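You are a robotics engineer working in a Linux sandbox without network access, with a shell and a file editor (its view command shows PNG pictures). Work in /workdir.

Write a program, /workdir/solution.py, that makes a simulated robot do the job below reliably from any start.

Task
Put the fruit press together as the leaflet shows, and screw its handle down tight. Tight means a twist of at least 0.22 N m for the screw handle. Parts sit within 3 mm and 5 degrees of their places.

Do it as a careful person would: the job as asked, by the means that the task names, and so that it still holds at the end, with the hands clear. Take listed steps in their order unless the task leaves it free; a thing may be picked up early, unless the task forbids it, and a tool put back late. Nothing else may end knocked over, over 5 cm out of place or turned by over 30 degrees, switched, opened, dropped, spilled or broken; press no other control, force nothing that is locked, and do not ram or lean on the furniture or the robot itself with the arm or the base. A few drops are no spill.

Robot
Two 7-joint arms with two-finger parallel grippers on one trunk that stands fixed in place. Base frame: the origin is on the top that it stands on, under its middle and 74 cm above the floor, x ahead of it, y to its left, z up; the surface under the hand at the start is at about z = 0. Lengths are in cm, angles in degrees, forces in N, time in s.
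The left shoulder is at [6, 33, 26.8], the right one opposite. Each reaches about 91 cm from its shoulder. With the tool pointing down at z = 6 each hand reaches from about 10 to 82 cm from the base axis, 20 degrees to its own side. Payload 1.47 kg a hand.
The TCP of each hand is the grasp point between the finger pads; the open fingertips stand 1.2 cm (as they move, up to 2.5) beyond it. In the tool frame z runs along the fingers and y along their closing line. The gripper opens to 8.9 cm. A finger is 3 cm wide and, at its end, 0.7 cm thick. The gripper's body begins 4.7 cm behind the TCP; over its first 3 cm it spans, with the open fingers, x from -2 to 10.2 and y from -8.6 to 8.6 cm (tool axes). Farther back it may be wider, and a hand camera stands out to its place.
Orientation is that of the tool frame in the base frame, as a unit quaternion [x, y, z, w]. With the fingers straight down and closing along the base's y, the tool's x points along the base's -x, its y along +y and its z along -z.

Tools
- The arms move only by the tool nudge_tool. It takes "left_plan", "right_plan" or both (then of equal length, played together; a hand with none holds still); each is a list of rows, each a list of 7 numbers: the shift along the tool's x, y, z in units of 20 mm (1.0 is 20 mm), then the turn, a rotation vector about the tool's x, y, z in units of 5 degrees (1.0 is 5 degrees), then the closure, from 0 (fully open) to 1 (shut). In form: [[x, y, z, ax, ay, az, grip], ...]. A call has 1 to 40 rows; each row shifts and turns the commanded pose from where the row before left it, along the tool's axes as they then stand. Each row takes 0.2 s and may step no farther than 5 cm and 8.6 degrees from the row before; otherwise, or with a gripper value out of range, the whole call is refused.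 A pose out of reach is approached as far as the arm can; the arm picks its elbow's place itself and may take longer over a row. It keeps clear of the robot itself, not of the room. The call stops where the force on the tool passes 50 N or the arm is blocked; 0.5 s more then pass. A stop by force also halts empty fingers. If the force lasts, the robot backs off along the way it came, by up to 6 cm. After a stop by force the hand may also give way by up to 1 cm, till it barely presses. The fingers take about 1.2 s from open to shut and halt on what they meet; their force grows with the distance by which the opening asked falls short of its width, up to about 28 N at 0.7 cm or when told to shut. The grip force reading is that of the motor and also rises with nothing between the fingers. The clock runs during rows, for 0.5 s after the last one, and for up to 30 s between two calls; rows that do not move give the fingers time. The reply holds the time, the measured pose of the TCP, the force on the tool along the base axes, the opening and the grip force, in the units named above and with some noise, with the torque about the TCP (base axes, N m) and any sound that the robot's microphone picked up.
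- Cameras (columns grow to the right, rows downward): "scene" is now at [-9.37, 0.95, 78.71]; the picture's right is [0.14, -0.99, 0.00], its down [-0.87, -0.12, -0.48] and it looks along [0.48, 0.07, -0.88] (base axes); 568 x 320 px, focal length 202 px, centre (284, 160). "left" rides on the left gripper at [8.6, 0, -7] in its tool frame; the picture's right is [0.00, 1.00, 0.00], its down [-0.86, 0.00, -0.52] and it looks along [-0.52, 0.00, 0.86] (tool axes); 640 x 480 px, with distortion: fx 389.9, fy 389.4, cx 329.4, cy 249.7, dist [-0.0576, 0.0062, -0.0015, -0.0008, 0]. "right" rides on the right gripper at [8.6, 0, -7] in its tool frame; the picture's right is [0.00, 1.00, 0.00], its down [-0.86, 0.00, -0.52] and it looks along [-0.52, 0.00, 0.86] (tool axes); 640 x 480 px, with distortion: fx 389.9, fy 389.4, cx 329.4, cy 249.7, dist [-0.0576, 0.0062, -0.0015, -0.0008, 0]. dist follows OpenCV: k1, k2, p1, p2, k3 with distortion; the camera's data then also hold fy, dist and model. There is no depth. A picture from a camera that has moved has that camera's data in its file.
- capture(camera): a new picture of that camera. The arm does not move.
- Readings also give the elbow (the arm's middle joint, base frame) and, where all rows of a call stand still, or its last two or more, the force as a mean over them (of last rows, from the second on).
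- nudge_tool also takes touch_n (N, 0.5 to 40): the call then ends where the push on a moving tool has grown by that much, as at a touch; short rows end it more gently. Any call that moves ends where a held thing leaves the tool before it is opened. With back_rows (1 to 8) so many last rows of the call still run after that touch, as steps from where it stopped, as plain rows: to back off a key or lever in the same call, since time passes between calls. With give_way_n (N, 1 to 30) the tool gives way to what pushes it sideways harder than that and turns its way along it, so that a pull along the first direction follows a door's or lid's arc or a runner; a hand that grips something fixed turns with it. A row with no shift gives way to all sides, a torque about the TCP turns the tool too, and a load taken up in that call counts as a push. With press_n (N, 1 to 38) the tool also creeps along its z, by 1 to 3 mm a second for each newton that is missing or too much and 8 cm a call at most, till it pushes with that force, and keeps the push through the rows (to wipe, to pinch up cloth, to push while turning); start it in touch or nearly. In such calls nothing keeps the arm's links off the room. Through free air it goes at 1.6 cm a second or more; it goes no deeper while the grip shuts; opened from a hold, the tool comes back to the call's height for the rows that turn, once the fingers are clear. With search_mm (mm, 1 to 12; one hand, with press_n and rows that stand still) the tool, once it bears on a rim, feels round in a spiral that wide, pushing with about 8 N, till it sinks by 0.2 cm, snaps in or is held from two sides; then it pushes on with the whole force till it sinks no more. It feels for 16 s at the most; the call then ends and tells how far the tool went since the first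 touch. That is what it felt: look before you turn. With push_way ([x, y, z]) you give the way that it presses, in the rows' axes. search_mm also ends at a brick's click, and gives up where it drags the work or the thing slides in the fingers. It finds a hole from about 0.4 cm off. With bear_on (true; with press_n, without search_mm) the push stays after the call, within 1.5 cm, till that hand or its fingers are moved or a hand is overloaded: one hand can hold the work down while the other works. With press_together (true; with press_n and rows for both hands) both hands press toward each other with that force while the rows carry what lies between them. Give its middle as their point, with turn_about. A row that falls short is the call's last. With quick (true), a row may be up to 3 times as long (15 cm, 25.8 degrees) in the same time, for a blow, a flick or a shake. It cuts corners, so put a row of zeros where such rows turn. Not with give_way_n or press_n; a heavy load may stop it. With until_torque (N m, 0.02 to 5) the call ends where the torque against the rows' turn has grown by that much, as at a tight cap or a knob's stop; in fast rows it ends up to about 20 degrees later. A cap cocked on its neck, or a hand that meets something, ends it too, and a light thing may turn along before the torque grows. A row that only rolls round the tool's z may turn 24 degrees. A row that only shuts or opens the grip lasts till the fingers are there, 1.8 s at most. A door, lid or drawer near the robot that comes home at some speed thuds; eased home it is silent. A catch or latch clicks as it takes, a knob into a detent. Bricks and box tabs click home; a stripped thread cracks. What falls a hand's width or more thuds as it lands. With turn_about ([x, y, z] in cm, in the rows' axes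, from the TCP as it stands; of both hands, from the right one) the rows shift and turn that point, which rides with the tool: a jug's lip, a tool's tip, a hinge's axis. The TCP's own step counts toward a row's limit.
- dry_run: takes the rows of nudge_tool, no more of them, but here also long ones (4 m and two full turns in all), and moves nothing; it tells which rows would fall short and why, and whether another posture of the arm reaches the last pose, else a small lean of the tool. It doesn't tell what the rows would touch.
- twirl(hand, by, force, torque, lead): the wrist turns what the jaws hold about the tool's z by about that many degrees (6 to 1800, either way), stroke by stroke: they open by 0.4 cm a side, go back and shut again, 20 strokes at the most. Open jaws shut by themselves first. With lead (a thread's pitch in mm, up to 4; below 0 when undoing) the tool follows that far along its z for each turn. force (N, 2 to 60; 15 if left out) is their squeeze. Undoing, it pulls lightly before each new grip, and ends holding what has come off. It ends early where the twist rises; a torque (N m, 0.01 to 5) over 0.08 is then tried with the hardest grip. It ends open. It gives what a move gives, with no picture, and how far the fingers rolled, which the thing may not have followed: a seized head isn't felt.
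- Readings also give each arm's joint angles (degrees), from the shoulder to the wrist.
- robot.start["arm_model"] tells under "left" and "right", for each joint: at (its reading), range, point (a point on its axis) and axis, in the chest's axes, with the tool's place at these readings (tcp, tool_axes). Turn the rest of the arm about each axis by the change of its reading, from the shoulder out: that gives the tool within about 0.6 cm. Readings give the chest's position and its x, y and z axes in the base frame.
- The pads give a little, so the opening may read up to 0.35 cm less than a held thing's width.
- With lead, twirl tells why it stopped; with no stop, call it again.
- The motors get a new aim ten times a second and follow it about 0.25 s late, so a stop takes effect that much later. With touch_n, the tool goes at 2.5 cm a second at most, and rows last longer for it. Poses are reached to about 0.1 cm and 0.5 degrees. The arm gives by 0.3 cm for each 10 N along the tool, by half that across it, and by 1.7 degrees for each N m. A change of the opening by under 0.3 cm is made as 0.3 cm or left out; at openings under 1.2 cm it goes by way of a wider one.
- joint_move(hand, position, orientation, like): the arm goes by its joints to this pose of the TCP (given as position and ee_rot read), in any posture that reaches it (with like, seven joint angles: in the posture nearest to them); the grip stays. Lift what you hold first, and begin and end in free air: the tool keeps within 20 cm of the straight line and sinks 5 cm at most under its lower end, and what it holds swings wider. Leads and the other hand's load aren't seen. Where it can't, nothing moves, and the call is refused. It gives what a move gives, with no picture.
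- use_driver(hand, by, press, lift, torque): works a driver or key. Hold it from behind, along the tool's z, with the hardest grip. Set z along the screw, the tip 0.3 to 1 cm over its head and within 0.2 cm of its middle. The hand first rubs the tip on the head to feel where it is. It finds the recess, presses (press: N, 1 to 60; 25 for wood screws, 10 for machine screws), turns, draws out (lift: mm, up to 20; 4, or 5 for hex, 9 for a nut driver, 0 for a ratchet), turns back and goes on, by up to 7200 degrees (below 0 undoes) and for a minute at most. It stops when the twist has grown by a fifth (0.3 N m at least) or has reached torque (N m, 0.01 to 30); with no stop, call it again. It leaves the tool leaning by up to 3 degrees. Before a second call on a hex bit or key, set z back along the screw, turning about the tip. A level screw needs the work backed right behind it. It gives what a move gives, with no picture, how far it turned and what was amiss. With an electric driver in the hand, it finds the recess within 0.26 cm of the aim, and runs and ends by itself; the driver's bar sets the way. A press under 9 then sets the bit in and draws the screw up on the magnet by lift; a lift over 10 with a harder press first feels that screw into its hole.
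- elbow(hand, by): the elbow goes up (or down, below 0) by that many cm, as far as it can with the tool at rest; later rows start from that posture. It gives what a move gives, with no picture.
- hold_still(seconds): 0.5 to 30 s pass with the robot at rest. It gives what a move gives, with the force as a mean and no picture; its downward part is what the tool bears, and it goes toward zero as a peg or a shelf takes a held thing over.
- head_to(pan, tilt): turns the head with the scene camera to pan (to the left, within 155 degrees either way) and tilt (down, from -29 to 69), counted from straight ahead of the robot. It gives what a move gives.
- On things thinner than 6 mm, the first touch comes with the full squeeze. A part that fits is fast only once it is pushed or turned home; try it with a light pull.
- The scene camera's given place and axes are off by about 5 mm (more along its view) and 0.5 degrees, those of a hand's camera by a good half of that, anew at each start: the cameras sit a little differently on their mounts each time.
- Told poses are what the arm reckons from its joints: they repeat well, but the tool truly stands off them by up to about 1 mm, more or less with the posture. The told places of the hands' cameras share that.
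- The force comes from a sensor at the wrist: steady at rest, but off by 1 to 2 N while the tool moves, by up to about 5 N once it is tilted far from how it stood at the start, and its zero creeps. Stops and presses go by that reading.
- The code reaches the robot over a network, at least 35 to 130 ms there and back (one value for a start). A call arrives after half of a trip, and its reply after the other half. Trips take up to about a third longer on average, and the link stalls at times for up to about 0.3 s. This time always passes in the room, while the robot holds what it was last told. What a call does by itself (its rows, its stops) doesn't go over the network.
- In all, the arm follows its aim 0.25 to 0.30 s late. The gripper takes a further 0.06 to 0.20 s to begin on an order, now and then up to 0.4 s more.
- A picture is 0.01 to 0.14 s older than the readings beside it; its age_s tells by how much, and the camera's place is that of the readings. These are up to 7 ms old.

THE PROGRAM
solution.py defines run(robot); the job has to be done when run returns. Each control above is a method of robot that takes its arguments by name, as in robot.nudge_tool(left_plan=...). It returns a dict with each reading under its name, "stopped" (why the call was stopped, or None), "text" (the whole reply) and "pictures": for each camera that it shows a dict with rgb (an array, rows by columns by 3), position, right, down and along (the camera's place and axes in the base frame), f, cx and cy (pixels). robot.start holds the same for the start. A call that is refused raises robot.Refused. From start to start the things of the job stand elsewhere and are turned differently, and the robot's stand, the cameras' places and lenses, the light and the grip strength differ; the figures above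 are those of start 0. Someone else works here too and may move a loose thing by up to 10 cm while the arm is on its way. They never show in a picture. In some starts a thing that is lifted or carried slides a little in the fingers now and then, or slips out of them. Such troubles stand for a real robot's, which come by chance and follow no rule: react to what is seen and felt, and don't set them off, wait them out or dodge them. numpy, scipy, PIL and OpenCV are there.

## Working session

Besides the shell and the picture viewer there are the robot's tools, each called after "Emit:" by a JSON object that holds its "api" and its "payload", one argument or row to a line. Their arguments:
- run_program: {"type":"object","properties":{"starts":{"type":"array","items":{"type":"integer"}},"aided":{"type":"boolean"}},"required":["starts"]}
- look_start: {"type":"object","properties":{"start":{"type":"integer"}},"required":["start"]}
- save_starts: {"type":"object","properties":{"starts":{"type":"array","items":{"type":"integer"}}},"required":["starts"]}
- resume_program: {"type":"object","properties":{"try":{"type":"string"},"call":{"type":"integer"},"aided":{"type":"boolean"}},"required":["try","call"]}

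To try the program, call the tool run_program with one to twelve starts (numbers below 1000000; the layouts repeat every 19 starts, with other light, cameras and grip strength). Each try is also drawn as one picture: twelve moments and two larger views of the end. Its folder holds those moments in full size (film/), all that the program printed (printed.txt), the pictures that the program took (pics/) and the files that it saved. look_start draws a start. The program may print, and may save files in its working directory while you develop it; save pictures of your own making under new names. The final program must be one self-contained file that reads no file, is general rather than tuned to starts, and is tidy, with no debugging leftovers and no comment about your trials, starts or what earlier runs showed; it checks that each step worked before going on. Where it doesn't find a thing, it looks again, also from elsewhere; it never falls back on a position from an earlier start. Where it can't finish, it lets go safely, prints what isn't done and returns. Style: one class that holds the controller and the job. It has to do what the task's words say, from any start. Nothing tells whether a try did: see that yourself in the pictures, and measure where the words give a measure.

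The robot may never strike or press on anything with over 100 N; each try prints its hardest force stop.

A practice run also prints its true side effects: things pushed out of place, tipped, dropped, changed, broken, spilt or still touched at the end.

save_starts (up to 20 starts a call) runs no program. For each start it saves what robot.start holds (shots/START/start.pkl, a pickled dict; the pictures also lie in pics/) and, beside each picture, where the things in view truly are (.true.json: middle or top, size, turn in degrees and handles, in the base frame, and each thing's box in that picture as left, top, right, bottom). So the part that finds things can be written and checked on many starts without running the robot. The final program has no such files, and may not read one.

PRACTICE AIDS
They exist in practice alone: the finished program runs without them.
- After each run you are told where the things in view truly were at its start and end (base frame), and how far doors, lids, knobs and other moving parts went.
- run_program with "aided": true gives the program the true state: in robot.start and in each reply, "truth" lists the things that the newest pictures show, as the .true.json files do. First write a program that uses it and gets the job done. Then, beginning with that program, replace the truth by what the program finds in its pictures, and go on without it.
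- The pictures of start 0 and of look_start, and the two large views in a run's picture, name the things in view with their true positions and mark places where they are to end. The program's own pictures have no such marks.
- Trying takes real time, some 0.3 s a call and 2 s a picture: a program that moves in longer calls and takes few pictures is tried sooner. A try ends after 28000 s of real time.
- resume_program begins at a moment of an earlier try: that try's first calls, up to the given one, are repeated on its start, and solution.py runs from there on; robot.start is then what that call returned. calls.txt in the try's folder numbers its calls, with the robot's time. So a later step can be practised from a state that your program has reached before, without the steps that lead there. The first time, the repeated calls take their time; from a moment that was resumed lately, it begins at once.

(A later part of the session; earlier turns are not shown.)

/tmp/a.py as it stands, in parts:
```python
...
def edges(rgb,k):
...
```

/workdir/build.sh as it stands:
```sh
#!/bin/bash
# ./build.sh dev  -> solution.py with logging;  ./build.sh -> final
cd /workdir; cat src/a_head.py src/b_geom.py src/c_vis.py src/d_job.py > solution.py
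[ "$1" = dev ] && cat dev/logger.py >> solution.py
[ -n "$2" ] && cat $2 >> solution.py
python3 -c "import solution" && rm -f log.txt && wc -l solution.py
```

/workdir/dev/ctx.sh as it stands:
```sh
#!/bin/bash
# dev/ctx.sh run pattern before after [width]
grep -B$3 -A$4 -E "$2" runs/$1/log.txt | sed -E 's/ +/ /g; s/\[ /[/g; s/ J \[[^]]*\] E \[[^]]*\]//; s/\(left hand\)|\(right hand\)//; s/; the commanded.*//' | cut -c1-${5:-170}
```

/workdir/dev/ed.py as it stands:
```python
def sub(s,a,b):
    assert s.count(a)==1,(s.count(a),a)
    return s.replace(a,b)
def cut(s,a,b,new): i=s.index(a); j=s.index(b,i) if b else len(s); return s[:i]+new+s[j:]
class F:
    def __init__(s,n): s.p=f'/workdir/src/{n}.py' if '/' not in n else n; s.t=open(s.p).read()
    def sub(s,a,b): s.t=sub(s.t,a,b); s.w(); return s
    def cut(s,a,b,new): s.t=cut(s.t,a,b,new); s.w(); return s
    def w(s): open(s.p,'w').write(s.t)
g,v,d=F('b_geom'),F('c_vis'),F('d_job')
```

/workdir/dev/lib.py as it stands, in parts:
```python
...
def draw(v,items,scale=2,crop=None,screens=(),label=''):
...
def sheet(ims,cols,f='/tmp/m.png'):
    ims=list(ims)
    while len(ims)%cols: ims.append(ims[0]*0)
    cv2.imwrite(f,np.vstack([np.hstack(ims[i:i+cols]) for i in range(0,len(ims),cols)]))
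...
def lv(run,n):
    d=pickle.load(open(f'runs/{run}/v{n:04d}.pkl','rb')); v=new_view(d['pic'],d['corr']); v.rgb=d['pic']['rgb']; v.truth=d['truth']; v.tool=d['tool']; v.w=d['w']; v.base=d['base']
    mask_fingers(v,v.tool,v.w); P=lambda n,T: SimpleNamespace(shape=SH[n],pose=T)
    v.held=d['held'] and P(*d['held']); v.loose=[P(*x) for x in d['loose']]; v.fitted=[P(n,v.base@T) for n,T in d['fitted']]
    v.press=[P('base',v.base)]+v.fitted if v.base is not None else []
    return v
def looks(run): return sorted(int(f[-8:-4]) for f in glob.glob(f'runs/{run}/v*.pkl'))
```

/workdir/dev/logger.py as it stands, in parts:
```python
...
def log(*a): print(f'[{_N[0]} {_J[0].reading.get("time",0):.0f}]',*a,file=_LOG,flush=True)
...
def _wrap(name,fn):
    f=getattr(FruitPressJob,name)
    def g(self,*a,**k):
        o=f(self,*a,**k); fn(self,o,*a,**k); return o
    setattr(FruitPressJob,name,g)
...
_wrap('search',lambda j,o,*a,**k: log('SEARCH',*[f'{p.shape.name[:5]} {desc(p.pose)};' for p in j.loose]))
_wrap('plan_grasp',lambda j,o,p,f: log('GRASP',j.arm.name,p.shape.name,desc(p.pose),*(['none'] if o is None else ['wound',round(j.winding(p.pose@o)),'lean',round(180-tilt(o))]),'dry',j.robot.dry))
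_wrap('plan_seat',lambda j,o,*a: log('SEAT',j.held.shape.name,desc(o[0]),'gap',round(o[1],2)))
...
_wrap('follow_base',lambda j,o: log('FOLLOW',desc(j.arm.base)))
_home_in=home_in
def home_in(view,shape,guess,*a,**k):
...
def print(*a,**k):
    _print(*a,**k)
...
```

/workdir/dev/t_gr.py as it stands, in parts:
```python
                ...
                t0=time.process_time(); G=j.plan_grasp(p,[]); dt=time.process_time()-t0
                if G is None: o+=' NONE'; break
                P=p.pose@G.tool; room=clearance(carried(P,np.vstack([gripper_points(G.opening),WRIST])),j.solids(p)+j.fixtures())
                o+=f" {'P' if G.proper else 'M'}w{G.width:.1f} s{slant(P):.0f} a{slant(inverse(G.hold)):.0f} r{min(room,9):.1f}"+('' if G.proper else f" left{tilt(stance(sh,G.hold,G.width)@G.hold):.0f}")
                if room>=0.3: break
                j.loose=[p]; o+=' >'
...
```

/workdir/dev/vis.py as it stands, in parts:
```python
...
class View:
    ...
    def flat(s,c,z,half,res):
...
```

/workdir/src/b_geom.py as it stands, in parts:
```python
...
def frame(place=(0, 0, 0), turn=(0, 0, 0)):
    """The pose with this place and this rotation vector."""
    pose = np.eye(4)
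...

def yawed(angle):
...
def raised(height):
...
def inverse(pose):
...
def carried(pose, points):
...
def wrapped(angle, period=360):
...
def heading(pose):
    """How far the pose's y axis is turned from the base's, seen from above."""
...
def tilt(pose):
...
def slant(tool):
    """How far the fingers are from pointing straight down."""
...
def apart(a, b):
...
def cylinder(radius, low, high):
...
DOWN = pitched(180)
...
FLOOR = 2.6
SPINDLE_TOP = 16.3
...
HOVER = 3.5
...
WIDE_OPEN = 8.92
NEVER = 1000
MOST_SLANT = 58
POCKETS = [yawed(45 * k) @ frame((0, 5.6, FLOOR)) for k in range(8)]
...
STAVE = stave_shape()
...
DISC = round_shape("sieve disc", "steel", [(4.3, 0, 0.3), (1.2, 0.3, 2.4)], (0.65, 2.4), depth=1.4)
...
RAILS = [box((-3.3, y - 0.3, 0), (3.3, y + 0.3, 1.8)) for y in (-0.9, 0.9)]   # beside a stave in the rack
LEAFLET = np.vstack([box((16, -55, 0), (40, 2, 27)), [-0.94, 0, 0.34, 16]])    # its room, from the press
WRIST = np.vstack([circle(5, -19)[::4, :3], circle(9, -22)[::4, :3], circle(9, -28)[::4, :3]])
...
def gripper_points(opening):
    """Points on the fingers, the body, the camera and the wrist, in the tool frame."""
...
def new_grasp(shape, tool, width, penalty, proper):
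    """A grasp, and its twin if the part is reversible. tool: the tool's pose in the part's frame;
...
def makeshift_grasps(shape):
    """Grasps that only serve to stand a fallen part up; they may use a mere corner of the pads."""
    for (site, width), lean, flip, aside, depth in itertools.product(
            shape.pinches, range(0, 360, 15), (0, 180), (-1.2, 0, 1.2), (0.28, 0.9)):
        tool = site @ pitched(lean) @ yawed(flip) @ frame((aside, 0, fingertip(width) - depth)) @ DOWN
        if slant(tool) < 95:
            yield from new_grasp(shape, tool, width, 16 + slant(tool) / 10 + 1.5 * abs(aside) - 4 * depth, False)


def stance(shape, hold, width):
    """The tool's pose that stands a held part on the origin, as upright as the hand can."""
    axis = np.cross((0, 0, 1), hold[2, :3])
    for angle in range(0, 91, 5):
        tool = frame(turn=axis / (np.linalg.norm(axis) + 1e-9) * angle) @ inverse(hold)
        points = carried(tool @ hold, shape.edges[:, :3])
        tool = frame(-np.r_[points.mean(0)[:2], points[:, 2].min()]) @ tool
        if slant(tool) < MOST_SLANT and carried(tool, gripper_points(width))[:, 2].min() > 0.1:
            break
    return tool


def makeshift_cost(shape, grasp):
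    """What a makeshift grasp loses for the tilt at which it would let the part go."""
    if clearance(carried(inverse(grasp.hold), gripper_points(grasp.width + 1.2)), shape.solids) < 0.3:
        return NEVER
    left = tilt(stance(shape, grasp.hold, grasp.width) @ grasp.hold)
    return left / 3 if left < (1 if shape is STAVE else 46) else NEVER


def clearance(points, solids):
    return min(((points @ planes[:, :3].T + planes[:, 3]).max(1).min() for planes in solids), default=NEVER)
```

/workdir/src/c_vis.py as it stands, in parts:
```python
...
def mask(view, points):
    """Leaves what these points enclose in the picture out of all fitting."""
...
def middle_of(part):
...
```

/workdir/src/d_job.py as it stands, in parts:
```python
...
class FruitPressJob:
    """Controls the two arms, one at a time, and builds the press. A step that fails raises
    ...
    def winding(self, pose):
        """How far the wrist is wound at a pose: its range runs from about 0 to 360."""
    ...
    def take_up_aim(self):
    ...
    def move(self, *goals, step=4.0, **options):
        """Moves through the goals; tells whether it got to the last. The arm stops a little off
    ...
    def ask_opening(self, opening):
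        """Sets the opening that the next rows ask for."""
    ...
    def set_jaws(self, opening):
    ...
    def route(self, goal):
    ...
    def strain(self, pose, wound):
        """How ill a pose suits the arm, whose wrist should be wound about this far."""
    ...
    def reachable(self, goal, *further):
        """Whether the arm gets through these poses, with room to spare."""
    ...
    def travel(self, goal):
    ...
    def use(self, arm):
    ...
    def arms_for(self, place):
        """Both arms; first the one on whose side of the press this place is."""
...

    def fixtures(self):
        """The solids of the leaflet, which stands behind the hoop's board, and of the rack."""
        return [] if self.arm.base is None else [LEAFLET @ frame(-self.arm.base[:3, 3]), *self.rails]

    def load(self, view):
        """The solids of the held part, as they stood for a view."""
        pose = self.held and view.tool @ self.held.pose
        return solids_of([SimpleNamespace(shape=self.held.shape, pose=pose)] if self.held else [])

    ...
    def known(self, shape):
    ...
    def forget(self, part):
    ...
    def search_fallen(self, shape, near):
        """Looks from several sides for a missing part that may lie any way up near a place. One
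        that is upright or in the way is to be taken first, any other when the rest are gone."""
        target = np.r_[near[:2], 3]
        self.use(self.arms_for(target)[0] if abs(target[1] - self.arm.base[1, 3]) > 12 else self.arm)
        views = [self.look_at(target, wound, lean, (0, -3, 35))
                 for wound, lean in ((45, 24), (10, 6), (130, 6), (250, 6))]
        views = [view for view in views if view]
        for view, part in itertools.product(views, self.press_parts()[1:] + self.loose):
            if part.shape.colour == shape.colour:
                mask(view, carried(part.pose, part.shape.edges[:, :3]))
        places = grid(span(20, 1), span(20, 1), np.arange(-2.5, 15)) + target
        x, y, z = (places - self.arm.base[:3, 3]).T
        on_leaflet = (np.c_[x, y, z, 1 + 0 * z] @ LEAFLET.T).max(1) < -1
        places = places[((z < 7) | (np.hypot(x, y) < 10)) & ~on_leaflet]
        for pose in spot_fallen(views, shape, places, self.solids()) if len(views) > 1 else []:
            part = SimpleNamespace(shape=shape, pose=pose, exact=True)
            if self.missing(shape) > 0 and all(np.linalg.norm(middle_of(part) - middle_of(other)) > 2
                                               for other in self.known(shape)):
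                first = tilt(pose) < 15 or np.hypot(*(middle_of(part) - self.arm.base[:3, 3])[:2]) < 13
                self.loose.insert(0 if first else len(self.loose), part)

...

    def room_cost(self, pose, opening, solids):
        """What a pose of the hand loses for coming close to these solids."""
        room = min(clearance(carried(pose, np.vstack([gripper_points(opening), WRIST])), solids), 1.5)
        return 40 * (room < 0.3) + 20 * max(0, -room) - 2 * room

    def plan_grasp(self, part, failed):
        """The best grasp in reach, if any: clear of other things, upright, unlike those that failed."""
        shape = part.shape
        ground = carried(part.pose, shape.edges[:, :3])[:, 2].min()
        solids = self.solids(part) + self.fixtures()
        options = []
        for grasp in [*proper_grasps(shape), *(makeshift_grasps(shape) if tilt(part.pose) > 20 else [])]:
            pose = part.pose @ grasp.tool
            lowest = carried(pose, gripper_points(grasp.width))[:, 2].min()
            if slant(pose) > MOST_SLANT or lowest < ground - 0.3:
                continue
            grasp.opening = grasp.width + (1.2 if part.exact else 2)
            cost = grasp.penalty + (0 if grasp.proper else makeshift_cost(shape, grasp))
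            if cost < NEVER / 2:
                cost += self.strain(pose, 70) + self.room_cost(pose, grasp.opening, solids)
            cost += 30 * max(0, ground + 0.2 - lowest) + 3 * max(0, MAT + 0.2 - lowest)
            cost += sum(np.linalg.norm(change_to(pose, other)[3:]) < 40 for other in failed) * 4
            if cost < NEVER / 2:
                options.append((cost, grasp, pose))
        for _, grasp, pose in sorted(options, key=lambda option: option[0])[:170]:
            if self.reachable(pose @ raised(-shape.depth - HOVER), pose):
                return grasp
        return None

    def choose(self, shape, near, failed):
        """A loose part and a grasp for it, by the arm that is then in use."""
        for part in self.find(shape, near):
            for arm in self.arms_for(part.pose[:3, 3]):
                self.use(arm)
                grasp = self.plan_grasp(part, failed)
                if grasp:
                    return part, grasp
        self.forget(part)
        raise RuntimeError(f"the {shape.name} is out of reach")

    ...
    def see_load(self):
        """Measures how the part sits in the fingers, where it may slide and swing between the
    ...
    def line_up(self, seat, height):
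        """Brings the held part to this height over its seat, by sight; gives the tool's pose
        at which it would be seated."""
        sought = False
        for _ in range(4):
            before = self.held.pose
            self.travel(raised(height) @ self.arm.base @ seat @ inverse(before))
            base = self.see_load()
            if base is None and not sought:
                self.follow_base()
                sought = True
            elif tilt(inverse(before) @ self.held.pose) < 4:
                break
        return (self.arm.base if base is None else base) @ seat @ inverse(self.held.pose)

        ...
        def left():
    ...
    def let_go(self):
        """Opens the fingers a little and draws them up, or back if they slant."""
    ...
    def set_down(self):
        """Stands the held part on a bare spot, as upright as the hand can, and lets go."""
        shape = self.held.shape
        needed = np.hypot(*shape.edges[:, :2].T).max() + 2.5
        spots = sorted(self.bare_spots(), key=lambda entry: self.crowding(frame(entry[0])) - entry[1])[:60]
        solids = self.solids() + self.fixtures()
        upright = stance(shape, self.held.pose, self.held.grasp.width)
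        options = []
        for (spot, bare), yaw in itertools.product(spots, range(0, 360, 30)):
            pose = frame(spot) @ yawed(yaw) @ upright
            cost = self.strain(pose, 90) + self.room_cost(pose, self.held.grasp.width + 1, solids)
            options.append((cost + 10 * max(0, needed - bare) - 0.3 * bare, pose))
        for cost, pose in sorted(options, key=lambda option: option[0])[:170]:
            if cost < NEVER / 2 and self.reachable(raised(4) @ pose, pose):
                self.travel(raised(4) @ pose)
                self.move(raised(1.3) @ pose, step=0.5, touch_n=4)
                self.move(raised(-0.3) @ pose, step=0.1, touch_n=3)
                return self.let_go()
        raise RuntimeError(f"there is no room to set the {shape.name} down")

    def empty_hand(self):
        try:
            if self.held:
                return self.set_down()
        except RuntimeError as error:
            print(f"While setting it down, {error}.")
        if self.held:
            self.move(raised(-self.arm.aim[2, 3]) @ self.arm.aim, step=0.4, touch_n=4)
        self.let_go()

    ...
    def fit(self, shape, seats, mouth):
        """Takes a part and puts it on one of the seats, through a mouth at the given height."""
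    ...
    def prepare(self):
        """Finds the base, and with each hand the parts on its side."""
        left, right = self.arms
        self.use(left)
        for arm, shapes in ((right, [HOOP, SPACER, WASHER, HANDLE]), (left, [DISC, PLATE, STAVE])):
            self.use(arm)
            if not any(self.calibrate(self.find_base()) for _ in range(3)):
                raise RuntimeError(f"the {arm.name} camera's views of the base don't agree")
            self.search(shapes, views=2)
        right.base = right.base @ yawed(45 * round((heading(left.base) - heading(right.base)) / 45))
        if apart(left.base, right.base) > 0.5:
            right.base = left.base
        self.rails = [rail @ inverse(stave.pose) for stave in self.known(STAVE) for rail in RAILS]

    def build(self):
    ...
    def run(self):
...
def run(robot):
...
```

```bash
cd /workdir; python3 - <<'E'
exec(open('dev/ed.py').read())
g.cut("def stance(","def clearance(",'''def stance(shape, hold, width):
    """The tool's pose that sets a held part down on the origin, as upright as the hand can, and a
    cost for the tilt that is left. A stave either stands upright or is laid flat."""
    rests = [(0, angle) for angle in range(0, 46, 5)]
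    if shape is STAVE:
        rests = [(0, 0)] + [(side, angle) for _, angle in rests for side in (90, -90)]
    for side, angle in rests:
        tool = frame(turn=(side, 0, 0)) @ inverse(hold)
        axis = np.cross((0, 0, 1), tool[:3, 2])
        tool = frame(turn=axis / (np.linalg.norm(axis) + 1e-9) * angle) @ tool
        points = carried(tool @ hold, shape.edges[:, :3])
        tool = frame(-np.r_[points.mean(0)[:2], points[:, 2].min()]) @ tool
        if slant(tool) < MOST_SLANT and carried(tool, gripper_points(width))[:, 2].min() > 0.1:
            return tool, abs(side) / 5 + angle / 3
    return tool, NEVER


''').sub('''def clearance(points''','''def makeshift_cost(shape, grasp):
    if clearance(carried(inverse(grasp.hold), gripper_points(grasp.width + 1.2)), shape.solids) < 0.3:
        return NEVER
    return stance(shape, grasp.hold, grasp.width)[1]


def clearance(points''').sub("LEAFLET = np.vstack(","TRAY = cylinder(8.85, 0, 3.9)\nLEAFLET = np.vstack(")
d.sub("upright = stance(shape, self.held.pose, self.held.grasp.width)","upright, _ = stance(shape, self.held.pose, self.held.grasp.width)")
d.cut('''    def fixtures(self):''','''    def load(self, view):''','''    def fixtures(self):
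        """Solids that only the hand must mind: the base's tray, the rack, and the leaflet, which
        stands behind the hoop's board."""
        if self.arm.base is None:
            return []
        return [solid @ frame(-self.arm.base[:3, 3]) for solid in (TRAY, LEAFLET)] + self.rails

''')
d.sub("if tilt(part.pose) > 20 else [])]","if part.exact else [])]")
d.sub("""            if cost < NEVER / 2:
                cost += self.strain(pose, 70) + self.room_cost(pose, grasp.opening, solids)
""","""            if cost < NEVER / 2:
                cost += self.strain(pose, 70) + self.room_cost(pose, grasp.opening, solids, part.exact)
""")
d.cut("    def room_cost(","    def plan_grasp(",'''    def room_cost(self, pose, opening, solids, strict=False):
        """What a pose of the hand loses for coming close to these solids."""
        room = min(clearance(carried(pose, np.vstack([gripper_points(opening), WRIST])), solids), 1.5)
        return (NEVER if strict else 40) * (room < 0.2) + 20 * max(0, 0.4 - room) - 2 * room

    def first_in_reach(self, options, back):
        """Of options (cost, pose, ...), the cheapest that can be reached from so far back."""
        for cost, pose, *rest in sorted(options, key=lambda option: option[0])[:170]:
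            if cost < NEVER / 2 and self.reachable(back(pose), pose):
                return pose, *rest
        return None

''')
d.cut('''            if cost < NEVER / 2:
                options.append((cost, grasp, pose))''','''    def choose(''','''            options.append((cost, pose, grasp))
        best = self.first_in_reach(options, lambda pose: pose @ raised(-shape.depth - HOVER))
        return best and best[1]

    def drag(self, part):
        """Draws a part out of a tight spot, with the shut fingers pressed on it."""
        solids = self.solids(part) + self.fixtures()
        points = carried(part.pose, part.shape.edges[:, :3])
        way = max((carried(yawed(angle), (1, 0, 0)) for angle in range(0, 360, 20)),
                  key=lambda way: sum(clearance(points + way * far, solids) for far in (1, 2, 3, 4)))
        poses = [frame(middle_of(part) + (0, 0, 3)) @ yawed(yaw) @ DOWN for yaw in range(0, 360, 30)]
        best = self.first_in_reach([(self.strain(pose, 90) + self.room_cost(pose, 0, solids, True), pose)
                                    for pose in poses], lambda pose: frame(4 * way) @ pose)
        if best:
            self.ask_opening(0)
            self.travel(raised(points[:, 2].max() - middle_of(part)[2] + 2) @ best[0])
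            self.move(raised(-1) @ best[0], step=0.3, touch_n=3)
            self.move(frame(4 * way) @ self.arm.aim, step=0.4, press_n=5)
            self.take_up_aim()
            self.move(raised(3) @ self.arm.aim, step=1.0)

''')
d.sub('''        self.forget(part)
        raise RuntimeError(f"the {shape.name} is out of reach")''','''        self.use(self.arms_for(middle_of(part))[0])
        self.drag(part)
        self.forget(part)
        raise RuntimeError(f"the fingers can't get at the {shape.name}")''')
d.cut('''        for cost, pose in sorted(options, key=lambda option: option[0])[:170]:
            if cost < NEVER / 2 and self.reachable(raised(4)''','''    def empty_hand(''','''        best = self.first_in_reach(options, lambda pose: raised(4) @ pose)
        if not best:
            raise RuntimeError(f"there is no room to set the {shape.name} down")
        self.travel(raised(4) @ best[0])
        self.move(raised(1.3) @ best[0], step=0.5, touch_n=4)
        self.move(raised(-0.3) @ best[0], step=0.1, touch_n=3)
        self.let_go()

''')
L=F('/workdir/dev/logger.py')
L.sub("['wound',round(j.winding(p.pose@o)),'lean',round(180-tilt(o))]","['P' if o.proper else 'M',o.width,'wound',round(j.winding(p.pose@o.tool)),'slant',round(slant(p.pose@o.tool)),'alpha',round(slant(inverse(o.hold)))]")
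L.sub("_home_in=home_in","""def _fl(j,o,sh,near):
    T=[t for t in j.robot.truth or [] if sh.name.split()[-1] in t['name'] and 'rack' not in t['name'] and 'board' not in t['name'] and (t['tilt']>3 or sh is not STAVE)]
    log('FALLEN',sh.name,'near',near[:2],*[f'{middle_of(p)} t{tilt(p.pose):.0f};' for p in j.known(sh) if p.exact],'truth',*[f"{t['centre']} t{t['tilt']}" for t in T])
_wrap('search_fallen',_fl)
_wrap('set_down',lambda j,o: log('SETDOWN',j.tool()[:3,3],'slant',round(slant(j.tool()))))
_wrap('drag',lambda j,o,p: log('DRAG',middle_of(p),j.tool()[:3,3]))
_home_in=home_in""")
E
cat > dev/drop.py <<'E'

# ---- dev: let the held part go at a random row of the carry
import random
_rnd=random.Random(); _plan={}; _line_up=FruitPressJob.line_up; _prep=FruitPressJob.prepare
def prepare(self):
    _rnd.seed(int(self.robot.start['left_position'][0]*1000+self.robot.start['pictures']['scene']['rgb'].sum())); _plan.update(PLAN(_rnd)); _prep(self)
def line_up(self,seat,height):
    k=len(self.fitted)
    if _plan.get(k):
        _plan[k]-=1; goal=raised(height)@self.arm.base@seat@inverse(self.held.pose)
        rows=self.rows(self.route(goal),4.0); n=_rnd.randrange(2,min(len(rows),36))
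        plan=self.plan(rows[:n+3]); key=next(iter(plan))
        for r in plan[key][n:]: r[6]=float(np.clip(1-(self.held.grasp.width+1.2)/WIDE_OPEN,0,1))
        self.reading=self.robot.nudge_tool(**plan); self.take_up_aim(); self.set_jaws(0); name=self.held.shape.name; self.held=None
        log('DROP',name,n,len(rows),self.tool()[:3,3]); raise RuntimeError(f'the {name} was let go')
    return _line_up(self,seat,height)
FruitPressJob.line_up=line_up; FruitPressJob.prepare=prepare
def PLAN(r): return {k:1 for k in r.sample(range(1,9),3)}
def build(self):
    self.prepare(); self.fit(DISC, [raised(FLOOR)], SPINDLE_TOP)
    for _ in POCKETS: self.fit(STAVE, [p for p in POCKETS if all(apart(p, part.pose) > 1 for part in self.fitted)], 4.8)
FruitPressJob.build=build
E
sed -i "s/tilt(stance(sh,G.hold,G.width)@G.hold)/stance(sh,G.hold,G.width)[1]/; s/if G is None: o+=' NONE'; break/if G is None:\n                    o+=' NONE'\n                    if k: break\n                    j.loose=[p]; continue/; s/room>=0.3/room>=0.2/" dev/t_gr.py
export OMP_NUM_THREADS=1; (python3 dev/t_gr.py "[2,10,19,34,63]" > /tmp/o0 2>&1 &  python3 dev/t_gr.py "[37,46,55,57]" > /tmp/o1 2>&1; wait);  cat /tmp/o0 /tmp/o1 | awk '{printf "%s | ", $0}'; ./build.sh dev dev/drop.py
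```

```text
2 stav t32 z6.3 Mw1.0 s32 a0 r1.6 left0 2s | 2 stav t81 z2.5 Mw1.0 s24 a75 r1.7 left30 2s | 2 stav t80 z2.1 Mw3.6 s55 a45 r0.5 left0 1s | 2 stav t67 z2.3 Mw3.6 s23 a90 r1.2 left18 1s | 10 stav t90 z1.2 Mw3.6 s2 a90 r1.0 left18 1s | 19 stav t90 z0.4 Mw3.6 s2 a90 r0.3 left18 1s | 34 hand t19 z1.9 NONE NONE 1s | 63 hand t29 z7.8 NONE NONE 1s | 37 stav t89 z5.3 Mw3.6 s29 a60 r0.7 left18 1s | 37 stav t90 z1.7 Mw1.0 s45 a45 r0.3 left0 2s | 37 stav t89 z2.4 Mw1.0 s46 a45 r0.8 left0 2s | 46 stav t64 z3.0 Mw3.6 s35 a30 r0.5 left0 1s | 46 stav t89 z5.2 NONE NONE 0s | 55 stav t90 z2.3 NONE NONE 1s | 57 stav t90 z1.3 NONE NONE 0s | 1487 solution.py
```

Emit:
{"api": "run_program", "payload": {
  "starts": [60,66],
  "aided": true
}}

```text
start 60: the program ran to its end; ended at 651 s after 340 calls; force stops 0; side effects: none; picture: runs/019_start60/film.png
truly, at the start (base frame, cm): fruit press base middle [32.4, -4.2, 8.2], turned -88.0 degrees; basket stave middle [41.4, 35.6, 5.8], turned -89.0 degrees; basket stave middle [41.6, 29.0, 5.8], turned -89.0 degrees; basket stave middle [41.7, 22.4, 5.8], turned -89.0 degrees; basket stave middle [41.8, 15.8, 5.8], turned -89.0 degrees; basket stave middle [46.4, 35.7, 5.8], turned -89.0 degrees; basket stave middle [46.5, 29.1, 5.8], turned -89.0 degrees; basket stave middle [46.7, 22.5, 5.8], turned -89.0 degrees; basket stave middle [46.8, 15.9, 5.8], turned -89.0 degrees; basket hoop middle [41.3, -27.3, 1.7], turned -87.0 degrees; sieve disc middle [30.8, 18.7, 2.0], turned -89.0 degrees; pressing plate middle [27.7, 37.3, 2.8], turned 145.0 degrees; spacer block middle [43.1, -38.0, 2.1], turned -90.0 degrees; spacer block middle [34.8, -38.0, 2.1], turned -90.0 degrees; thrust washer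 middle [26.1, -37.5, 1.9], turned -90.0 degrees; screw handle middle [26.1, -24.0, 2.0], turned -90.0 degrees
truly, at the end (base frame, cm): fruit press base middle [32.4, -4.2, 8.2], turned -88.0 degrees; basket stave middle [29.5, -8.3, 7.6], turned 137.0 degrees; basket stave middle [27.7, -4.4, 7.6], turned -88.0 degrees; basket stave middle [29.3, -0.3, 7.6], turned -133.0 degrees; basket stave middle [33.5, -9.8, 7.6], turned -178.0 degrees; basket stave middle [38.9, -4.0, 7.6], turned -88.0 degrees; basket stave middle [37.2, -0.2, 7.6], turned 137.0 degrees; basket stave middle [37.4, -8.0, 7.6], turned -134.0 degrees; basket stave middle [33.2, 1.4, 7.6], turned -178.0 degrees; basket hoop middle [41.3, -27.3, 1.7], turned -87.0 degrees; sieve disc middle [33.3, -4.1, 3.8], turned -102.0 degrees; pressing plate middle [27.6, 37.3, 2.8], turned 145.0 degrees; spacer block middle [43.1, -38.0, 2.1], turned -90.0 degrees; spacer block middle [34.8, -38.0, 2.1], turned -90.0 degrees; thrust washer middle [26.1, -37.5, 1.9], turned -90.0 degrees; screw handle middle [26.1, -24.0, 2.0], turned -90.0 degrees
Trying again, since the stave was let go.
Trying again, since the stave was let go.
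Trying again, since the stave was let go.
The press is put together and its handle is tight.

start 66: the program ran to its end; ended at 750 s after 392 calls; force stops 0; side effects: none; picture: runs/019_start66/film.png
truly, at the start (base frame, cm): fruit press base middle [31.5, -4.7, 8.2], turned -91.0 degrees; basket stave middle [41.6, 33.7, 5.8], turned -91.0 degrees; basket stave middle [41.4, 27.1, 5.8], turned -91.0 degrees; basket stave middle [41.2, 20.5, 5.8], turned -91.0 degrees; basket stave middle [41.1, 13.9, 5.8], turned -91.0 degrees; basket stave middle [46.6, 33.6, 5.8], turned -91.0 degrees; basket stave middle [46.4, 27.0, 5.8], turned -91.0 degrees; basket stave middle [46.2, 20.4, 5.8], turned -91.0 degrees; basket stave middle [46.1, 13.8, 5.8], turned -91.0 degrees; basket hoop middle [41.5, -24.1, 1.7], turned 100.0 degrees; sieve disc middle [34.1, 12.7, 2.0], turned -179.0 degrees; pressing plate middle [25.0, 30.4, 2.8], turned -8.0 degrees; spacer block middle [43.1, -38.0, 2.1], turned -90.0 degrees; spacer block middle [34.8, -38.0, 2.1], turned -90.0 degrees; thrust washer middle [28.5, -39.4, 1.7], turned -73.0 degrees; screw handle middle [26.1, -24.0, 2.0], turned -90.0 degrees
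truly, at the end (base frame, cm): fruit press base middle [31.5, -4.7, 8.2], turned -91.0 degrees; basket stave middle [32.3, -10.3, 7.6], turned 179.0 degrees; basket stave middle [38.0, -4.8, 7.6], turned 89.0 degrees; basket stave middle [36.4, -0.8, 7.6], turned 134.0 degrees; basket stave middle [26.8, -4.7, 7.6], turned -91.0 degrees; basket stave middle [32.4, 0.9, 7.6], turned 179.0 degrees; basket stave middle [28.5, -0.7, 7.6], turned -136.0 degrees; basket stave middle [36.3, -8.7, 7.6], turned -136.0 degrees; basket stave middle [28.3, -8.6, 7.6], turned 135.0 degrees; basket hoop middle [41.5, -24.1, 1.7], turned 100.0 degrees; sieve disc middle [32.3, -4.8, 3.8], turned -176.0 degrees; pressing plate middle [25.0, 30.4, 2.8], turned -8.0 degrees; spacer block middle [43.1, -38.0, 2.1], turned -90.0 degrees; spacer block middle [34.8, -38.0, 2.1], turned -90.0 degrees; thrust washer middle [28.5, -39.4, 1.7], turned -73.0 degrees; screw handle middle [26.1, -24.0, 2.0], turned -90.0 degrees
Trying again, since the stave doesn't lie as it did.
Trying again, since the stave was let go.
Trying again, since the stave was let go.
Trying again, since the stave was let go.
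The press is put together and its handle is tight.
```

```bash
cd /workdir; cat > dev/rc.sh <<'E'
#!/bin/bash
# recovery summary: dev/rc.sh run..
for r in "$@"; do echo "== $r"; grep -E "DROP|FALLEN|SETDOWN|DRAG|GRASP.*( M |none)|PRINT|CRASH|stopped:.*(50|block)|END" runs/$r/log.txt | grep -v "was let go" | sed -E 's/([0-9]\.[0-9])[0-9]+/\1/g; s/ +/ /g; s/\[ /[/g; s/ \]/]/g; s/^\[([0-9]+) [0-9]+\]/\1/; s/ h-?[0-9.]+//; s/ near \[[^]]*\]//; s/ dry [0-9]+//; s/PRINT Trying again, since the/!/' | cut -c1-140; done
E
chmod +x dev/rc.sh; dev/rc.sh 019_start60 019_start66; dev/ctx.sh 019_start66 "lie as it did" 4 0 | cut -c1-170
```

```text
== 019_start60
106 DROP stave 20 21 [33.4 -9.7 16.4]
164 DROP stave 5 26 [43.4 22.4 29.9]
185 FALLEN stave [53.0 27.8 0.9] t85; truth [53.2, 27.9, 1.0] t95
203 GRASP left stave [58.0 27.7 0.5] t84.8 M 3.6 wound 185 slant 40 alpha 45
221 SETDOWN [11.9 16.3 8.9] slant 47
233 FALLEN stave [11.5 15.9 0.4] t90; truth [11.6, 15.9, 0.5] t90
234 GRASP left stave [7.2 13.3 0.4] t89.6 M 3.6 wound 89 slant 45 alpha 45
250 SETDOWN [13.8 -1.7 12.4] slant 45
262 FALLEN stave [18.2 0.7 4.9] t0; truth
271 DROP stave 11 14 [37.0 -0.1 16.4]
292 FALLEN stave [35.5 -1.7 8.6] t29; truth [35.7, -1.8, 8.7] t29
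293 GRASP left stave [37.2 -0.0 4.2] t29.0 M 3.6 wound 100 slant 29 alpha 0
308 SETDOWN [18.2 4.8 14.5] slant 0
320 FALLEN stave [18.2 4.8 4.9] t0; truth
337 PRINT The press is put together and its handle is tight.
340 END st7.6 st7.6 st7.6 st7.6 st7.6 st7.6 st7.6 st7.6 ho1.7[8.0 -23.0] di3.8 pl2.8 bl2.1 bl2.1 wa1.9 ha2.0
== 019_start66
129 ! stave doesn't lie as it did.
143 FALLEN stave [41.4 27.1 5.7] t0; truth
152 DROP stave 9 18 [38.7 2.3 30.0]
173 FALLEN stave [38.4 5.1 2.9] t61; truth [38.4, 5.1, 3.0] t61
174 GRASP left stave [40.0 9.2 0.4] t60.9 M 3.6 wound 286 slant 17 alpha 45
191 SETDOWN [11.1 15.7 8.8] slant 47
204 FALLEN stave [15.5 18.3 4.9] t0; truth
229 DROP stave 12 17 [26.8 -4.6 23.2]
250 FALLEN stave [21.3 -14.1 0.9] t90; truth [21.3, -14.2, 1.0] t90
286 GRASP right stave [16.6 -15.8 0.9] t89.8 M 3.6 wound 34 slant 18 alpha 90
301 SETDOWN [16.4 -11.2 6.9] slant 0
313 FALLEN stave [17.3 -11.7 0.4] t90; truth [17.4, -11.8, 0.5] t90
317 GRASP right stave [21.6 -14.2 0.4] t89.7 M 3.6 wound 88 slant 45 alpha 45
332 SETDOWN [10.7 -17.1 9.3] slant 47
344 FALLEN stave [10.4 -17.0 0.3] t90; truth [10.5, -17.0, 0.5] t90
345 GRASP right stave [14.7 -19.4 0.3] t89.9 M 3.6 wound 88 slant 45 alpha 45
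361 SETDOWN [19.7 -41.0 12.5] slant 44
375 FALLEN stave [15.3 -43.6 4.8] t0; truth [15.4, -43.6, 5.0] t180
386 DROP stave 31 34 [36.0 -0.5 16.5]
389 PRINT The press is put together and its handle is tight.
392 END st7.6 st7.6 st7.6t180 st7.6 st7.6 st7.6 st7.6 st7.6 ho1.7[9.1 -19.4] di3.8 pl2.8 bl2.1 bl2.1 wa1.7t18 ha2.0
[126 188] SEATED stave True
[127 188] GRASP left stave [41.67 27.14 0.81] h-77.3 t0.1 P 1.0 wound 112 slant 0 alpha 0 dry 28
[128 188] l 17 [41.6, 27.24, 16.82] F [-0.5, -0.1, -1.3] Mz 0.01 w 3.0
[129 192] fit approach stave 0.59 [-0.12 -0.36 -0. ] [-0.07 -0.18 -9.85]
[129 192] PRINT Trying again, since the stave doesn't lie as it did.
```

```bash
cd /workdir
f(){ awk -v a=$2 -v b=$3 '{n=substr($1,2)+0} n>=a&&n<=b' runs/$1/log.txt | grep -v -E "LOAD|see_load base|GRASP|FALLEN" | sed -E "s/ J \[.*//; s/ +/ /g; s/\[ /[/g; s/Mz [-0-9.]+//" | cut -c1-120; }; f 019_start60 206 221; echo; f 019_start66 323 332; echo;  f 019_start66 351 361
```

```text
[206 327] l 14 {'touch_n': 8} [52.16, 27.84, 3.07] F [-0.2, 0.6, 0.0]  w 4.79
[207 331] l 1 [52.15, 27.83, 3.09] F [-0.2, 0.6, -0.2]  w 3.64
[208 332] l 3 [52.09, 27.78, 5.44] F [0.0, 0.8, -0.5]  w 3.64
[210 334] l 30 [33.63, 13.17, 29.27] F [0.0, 0.5, -0.3]  w 3.64
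[212 340] fit see_load stave 0.79 [-0.05 0.02 0.04] [0.22 1.85 -0.63]
[217 340] l 17 [14.57, 17.87, 10.14] F [-0.3, 0.8, -0.5]  w 3.64
[218 349] l 6 {'touch_n': 4} [14.6, 17.78, 7.46] F [-0.2, 0.6, -0.5]  w 3.64
[219 351] l 17 {'touch_n': 3} [14.6, 17.76, 6.19] F [-0.4, 1.0, 0.2]  w 3.64
[220 355] l 1 [14.6, 17.76, 6.18] F [-0.3, 1.0, -0.1]  w 4.58
[221 356] l 3 [11.97, 16.32, 8.91] F [-0.2, 0.8, -0.2]  w 4.58
[221 357] SETDOWN [11.97 16.32 8.91] slant 47

[324 594] r 11 [32.44, -22.79, 29.14] F [0.4, -0.1, -0.2]  w 3.6
[326 597] fit see_load stave 0.82 [-0.03 0.05 0.04] [-0.1 2.11 -0. ]
[328 597] r 16 [13.18, -18.61, 10.63] F [0.6, -0.6, -0.1]  w 3.6
[329 604] r 6 {'touch_n': 4} [13.24, -18.57, 7.86] F [0.6, -0.5, -0.4]  w 3.6
[330 606] r 16 {'touch_n': 3} [13.26, -18.53, 6.61] F [0.4, -0.3, 0.4]  w 3.6
[331 609] r 1 [13.26, -18.53, 6.6] F [0.5, -0.6, -0.1]  w 4.48
[332 610] r 3 [10.72, -17.13, 9.32] F [0.5, -0.6, -0.1]  w 4.48
[332 612] SETDOWN [10.72 -17.13 9.32] slant 47

[351 662] r 3 [14.6, -19.27, 5.3] F [0.2, -0.1, -0.3]  w 3.6
[353 664] r 11 [32.54, -22.72, 29.15] F [0.2, -0.3, -0.2]  w 3.6
[355 667] fit see_load stave 0.93 [0.11 0.06 0. ] [0.08 -0.68 -0.5 ]
[357 667] r 30 [17.22, -42.45, 13.68] F [0.3, -0.7, -0.2]  w 3.6
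[358 676] r 6 {'touch_n': 4} [17.29, -42.49, 11.08] F [0.5, -0.4, -0.3]  w 3.6
[359 678] r 17 {'touch_n': 3} [17.32, -42.44, 9.67] F [0.2, -0.5, 0.6]  w 3.6
[360 682] r 1 [17.32, -42.44, 9.66] F [0.1, -0.5, 0.1]  w 4.48
[361 683] r 3 [19.73, -41.03, 12.58] F [0.5, -0.5, -0.1]  w 4.48
[361 684] SETDOWN [19.73 -41.03 12.58] slant 44
```

```bash
cd /workdir; cat > /tmp/a.py <<'E'
exec(open('dev/lib.py').read())
ims=[]
for run,n in (('019_start60',212),('019_start66',326),('019_start66',355),('019_start66',184)):
    n=min(looks(run),key=lambda k:abs(k-n)); v=lv(run,n); 
    if not v.held: print('none',n); continue
    P=v.tool@v.held.pose; c=carried(P,(0,0,5)); t=min(v.truth,key=lambda t:np.linalg.norm(c-t['centre']))
    print(n,'nominal',c,round(tilt(P),1),'truth',t['centre'],t['tilt'],'TCP in part',inverse(v.held.pose)[:3,3])
    ims.append(cv2.resize(draw(v,[(STAVE,P)],1),(400,300),interpolation=cv2.INTER_AREA))
sheet(ims,4)
E
python3 /tmp/a.py; grep -E "^\[18[0-9]" runs/019_start66/log.txt | grep -E "see_load stave|touch_n': 3" | cut -c1-130
```

```text
212 nominal [33.208 13.121 26.999] 69.2 truth [33.2, 13.1, 27.0] 111 TCP in part [-0.    -1.927  6.23 ]
326 nominal [ 31.747 -22.54   26.292] 69.1 truth [31.7, -22.5, 26.3] 69 TCP in part [-0.    -2.365  6.668]
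355 nominal [ 29.148 -21.561  25.232] 69.2 truth [29.2, -21.6, 25.2] 111 TCP in part [0.    2.365 9.668]
183 nominal [32.127 12.428 26.981] 69.3 truth [32.1, 12.4, 27.0] 70 TCP in part [0.    1.927 6.23 ]
[183 314]   fit see_load stave 0.81 [-0.09  0.04 -0.07] [ 0.14  2.11 -0.26]
[189 323]     l 16 {'touch_n': 3} [13.71, 17.27, 6.18] F [-0.6, -0.4, 0.3] Mz 0.0 w 3.6 J [89, -10, 15, 167, -33, 64, -21] E [5, 3
```

View /tmp/m.png

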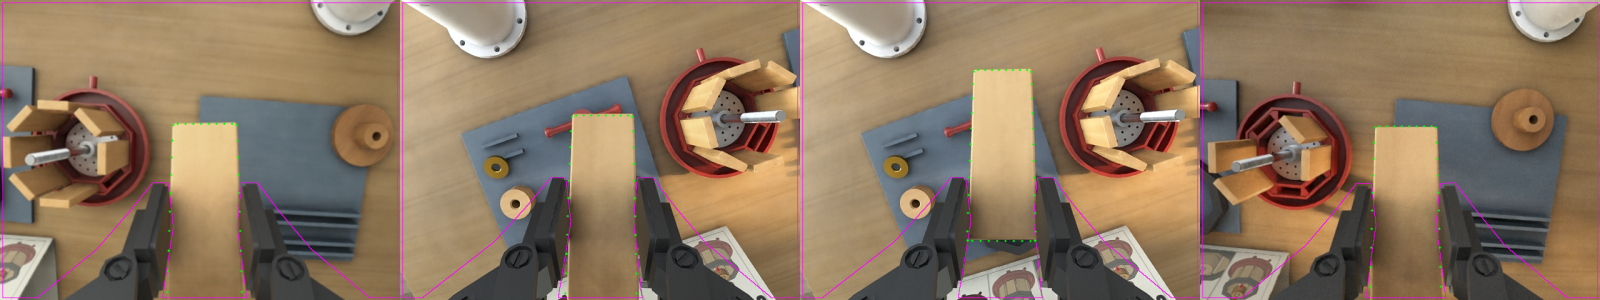

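```bash
cd /workdir; python3 - <<'E'
exec(open('dev/ed.py').read())
g.sub("""            yield from new_grasp(shape, tool, width, 16 + slant(tool) / 10 + 1.5 * abs(aside) - 4 * depth, False)
""","""            penalty = 16 + slant(tool) / 10 + 1.5 * abs(aside) - 4 * depth + shape.height - site[2, 3]
            yield from new_grasp(shape, tool, width, penalty, False)
""")
d.sub("""                self.see_load()
                mask(view""","""                mask(view""")
d.sub("""        solids = self.solids() + self.fixtures()
        upright, _""","""        before = self.held.pose
        self.see_load()
        if tilt(inverse(before) @ self.held.pose) < 3:
            self.held.pose = before
        solids = self.solids() + self.fixtures()
        upright, _""")
d.sub("""        self.rails = [rail @ inverse(stave.pose) for stave in self.known(STAVE) for rail in RAILS]
""","""        headings = np.array([heading(stave.pose) for stave in self.known(STAVE)])
        for stave in self.known(STAVE):
            common = yawed(np.median(wrapped(headings - heading(stave.pose), 180)))
            self.rails += [rail @ inverse(stave.pose @ common) for rail in RAILS]
""")
L=F('/workdir/dev/logger.py')
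L.sub("_home_in=home_in","""_sd=FruitPressJob.set_down; _lg=FruitPressJob.let_go; _sj=FruitPressJob.set_jaws; _IN=[None]
def _peek(j):
    if _IN[0] is not None and j.robot.truth:
        j.robot.capture(camera=j.arm.name); t=min(j.robot.truth or [{'centre':[0,0,99],'tilt':-1}],key=lambda t:np.linalg.norm(_IN[0][0]-t['centre']))
        _IN[0].append(f"t{t['tilt']}z{t['centre'][2]}")
def set_down(j):
    j._sd=True
    try: _sd(j)
    finally: j._sd=False
def let_go(j):
    if getattr(j,'_sd',0): _IN[0]=[carried(j.tool()@j.held.pose,(0,0,j.held.shape.height/2))]
    _peek(j); _lg(j); _peek(j)
    if _IN[0]: log('SETDOWN peek',*_IN[0]); _IN[0]=None
def set_jaws(j,o): _sj(j,o); _peek(j)
FruitPressJob.set_down=set_down; FruitPressJob.let_go=let_go; FruitPressJob.set_jaws=set_jaws
_home_in=home_in""").sub("_wrap('set_down',lambda j,o: log('SETDOWN',j.tool()[:3,3],'slant',round(slant(j.tool()))))\n","")
E
sed -i 's/r.sample(range(1,9),3)/r.sample(range(1,9),5)/' dev/drop.py; ./build.sh dev dev/drop.py
```

```text
1508 solution.py
```

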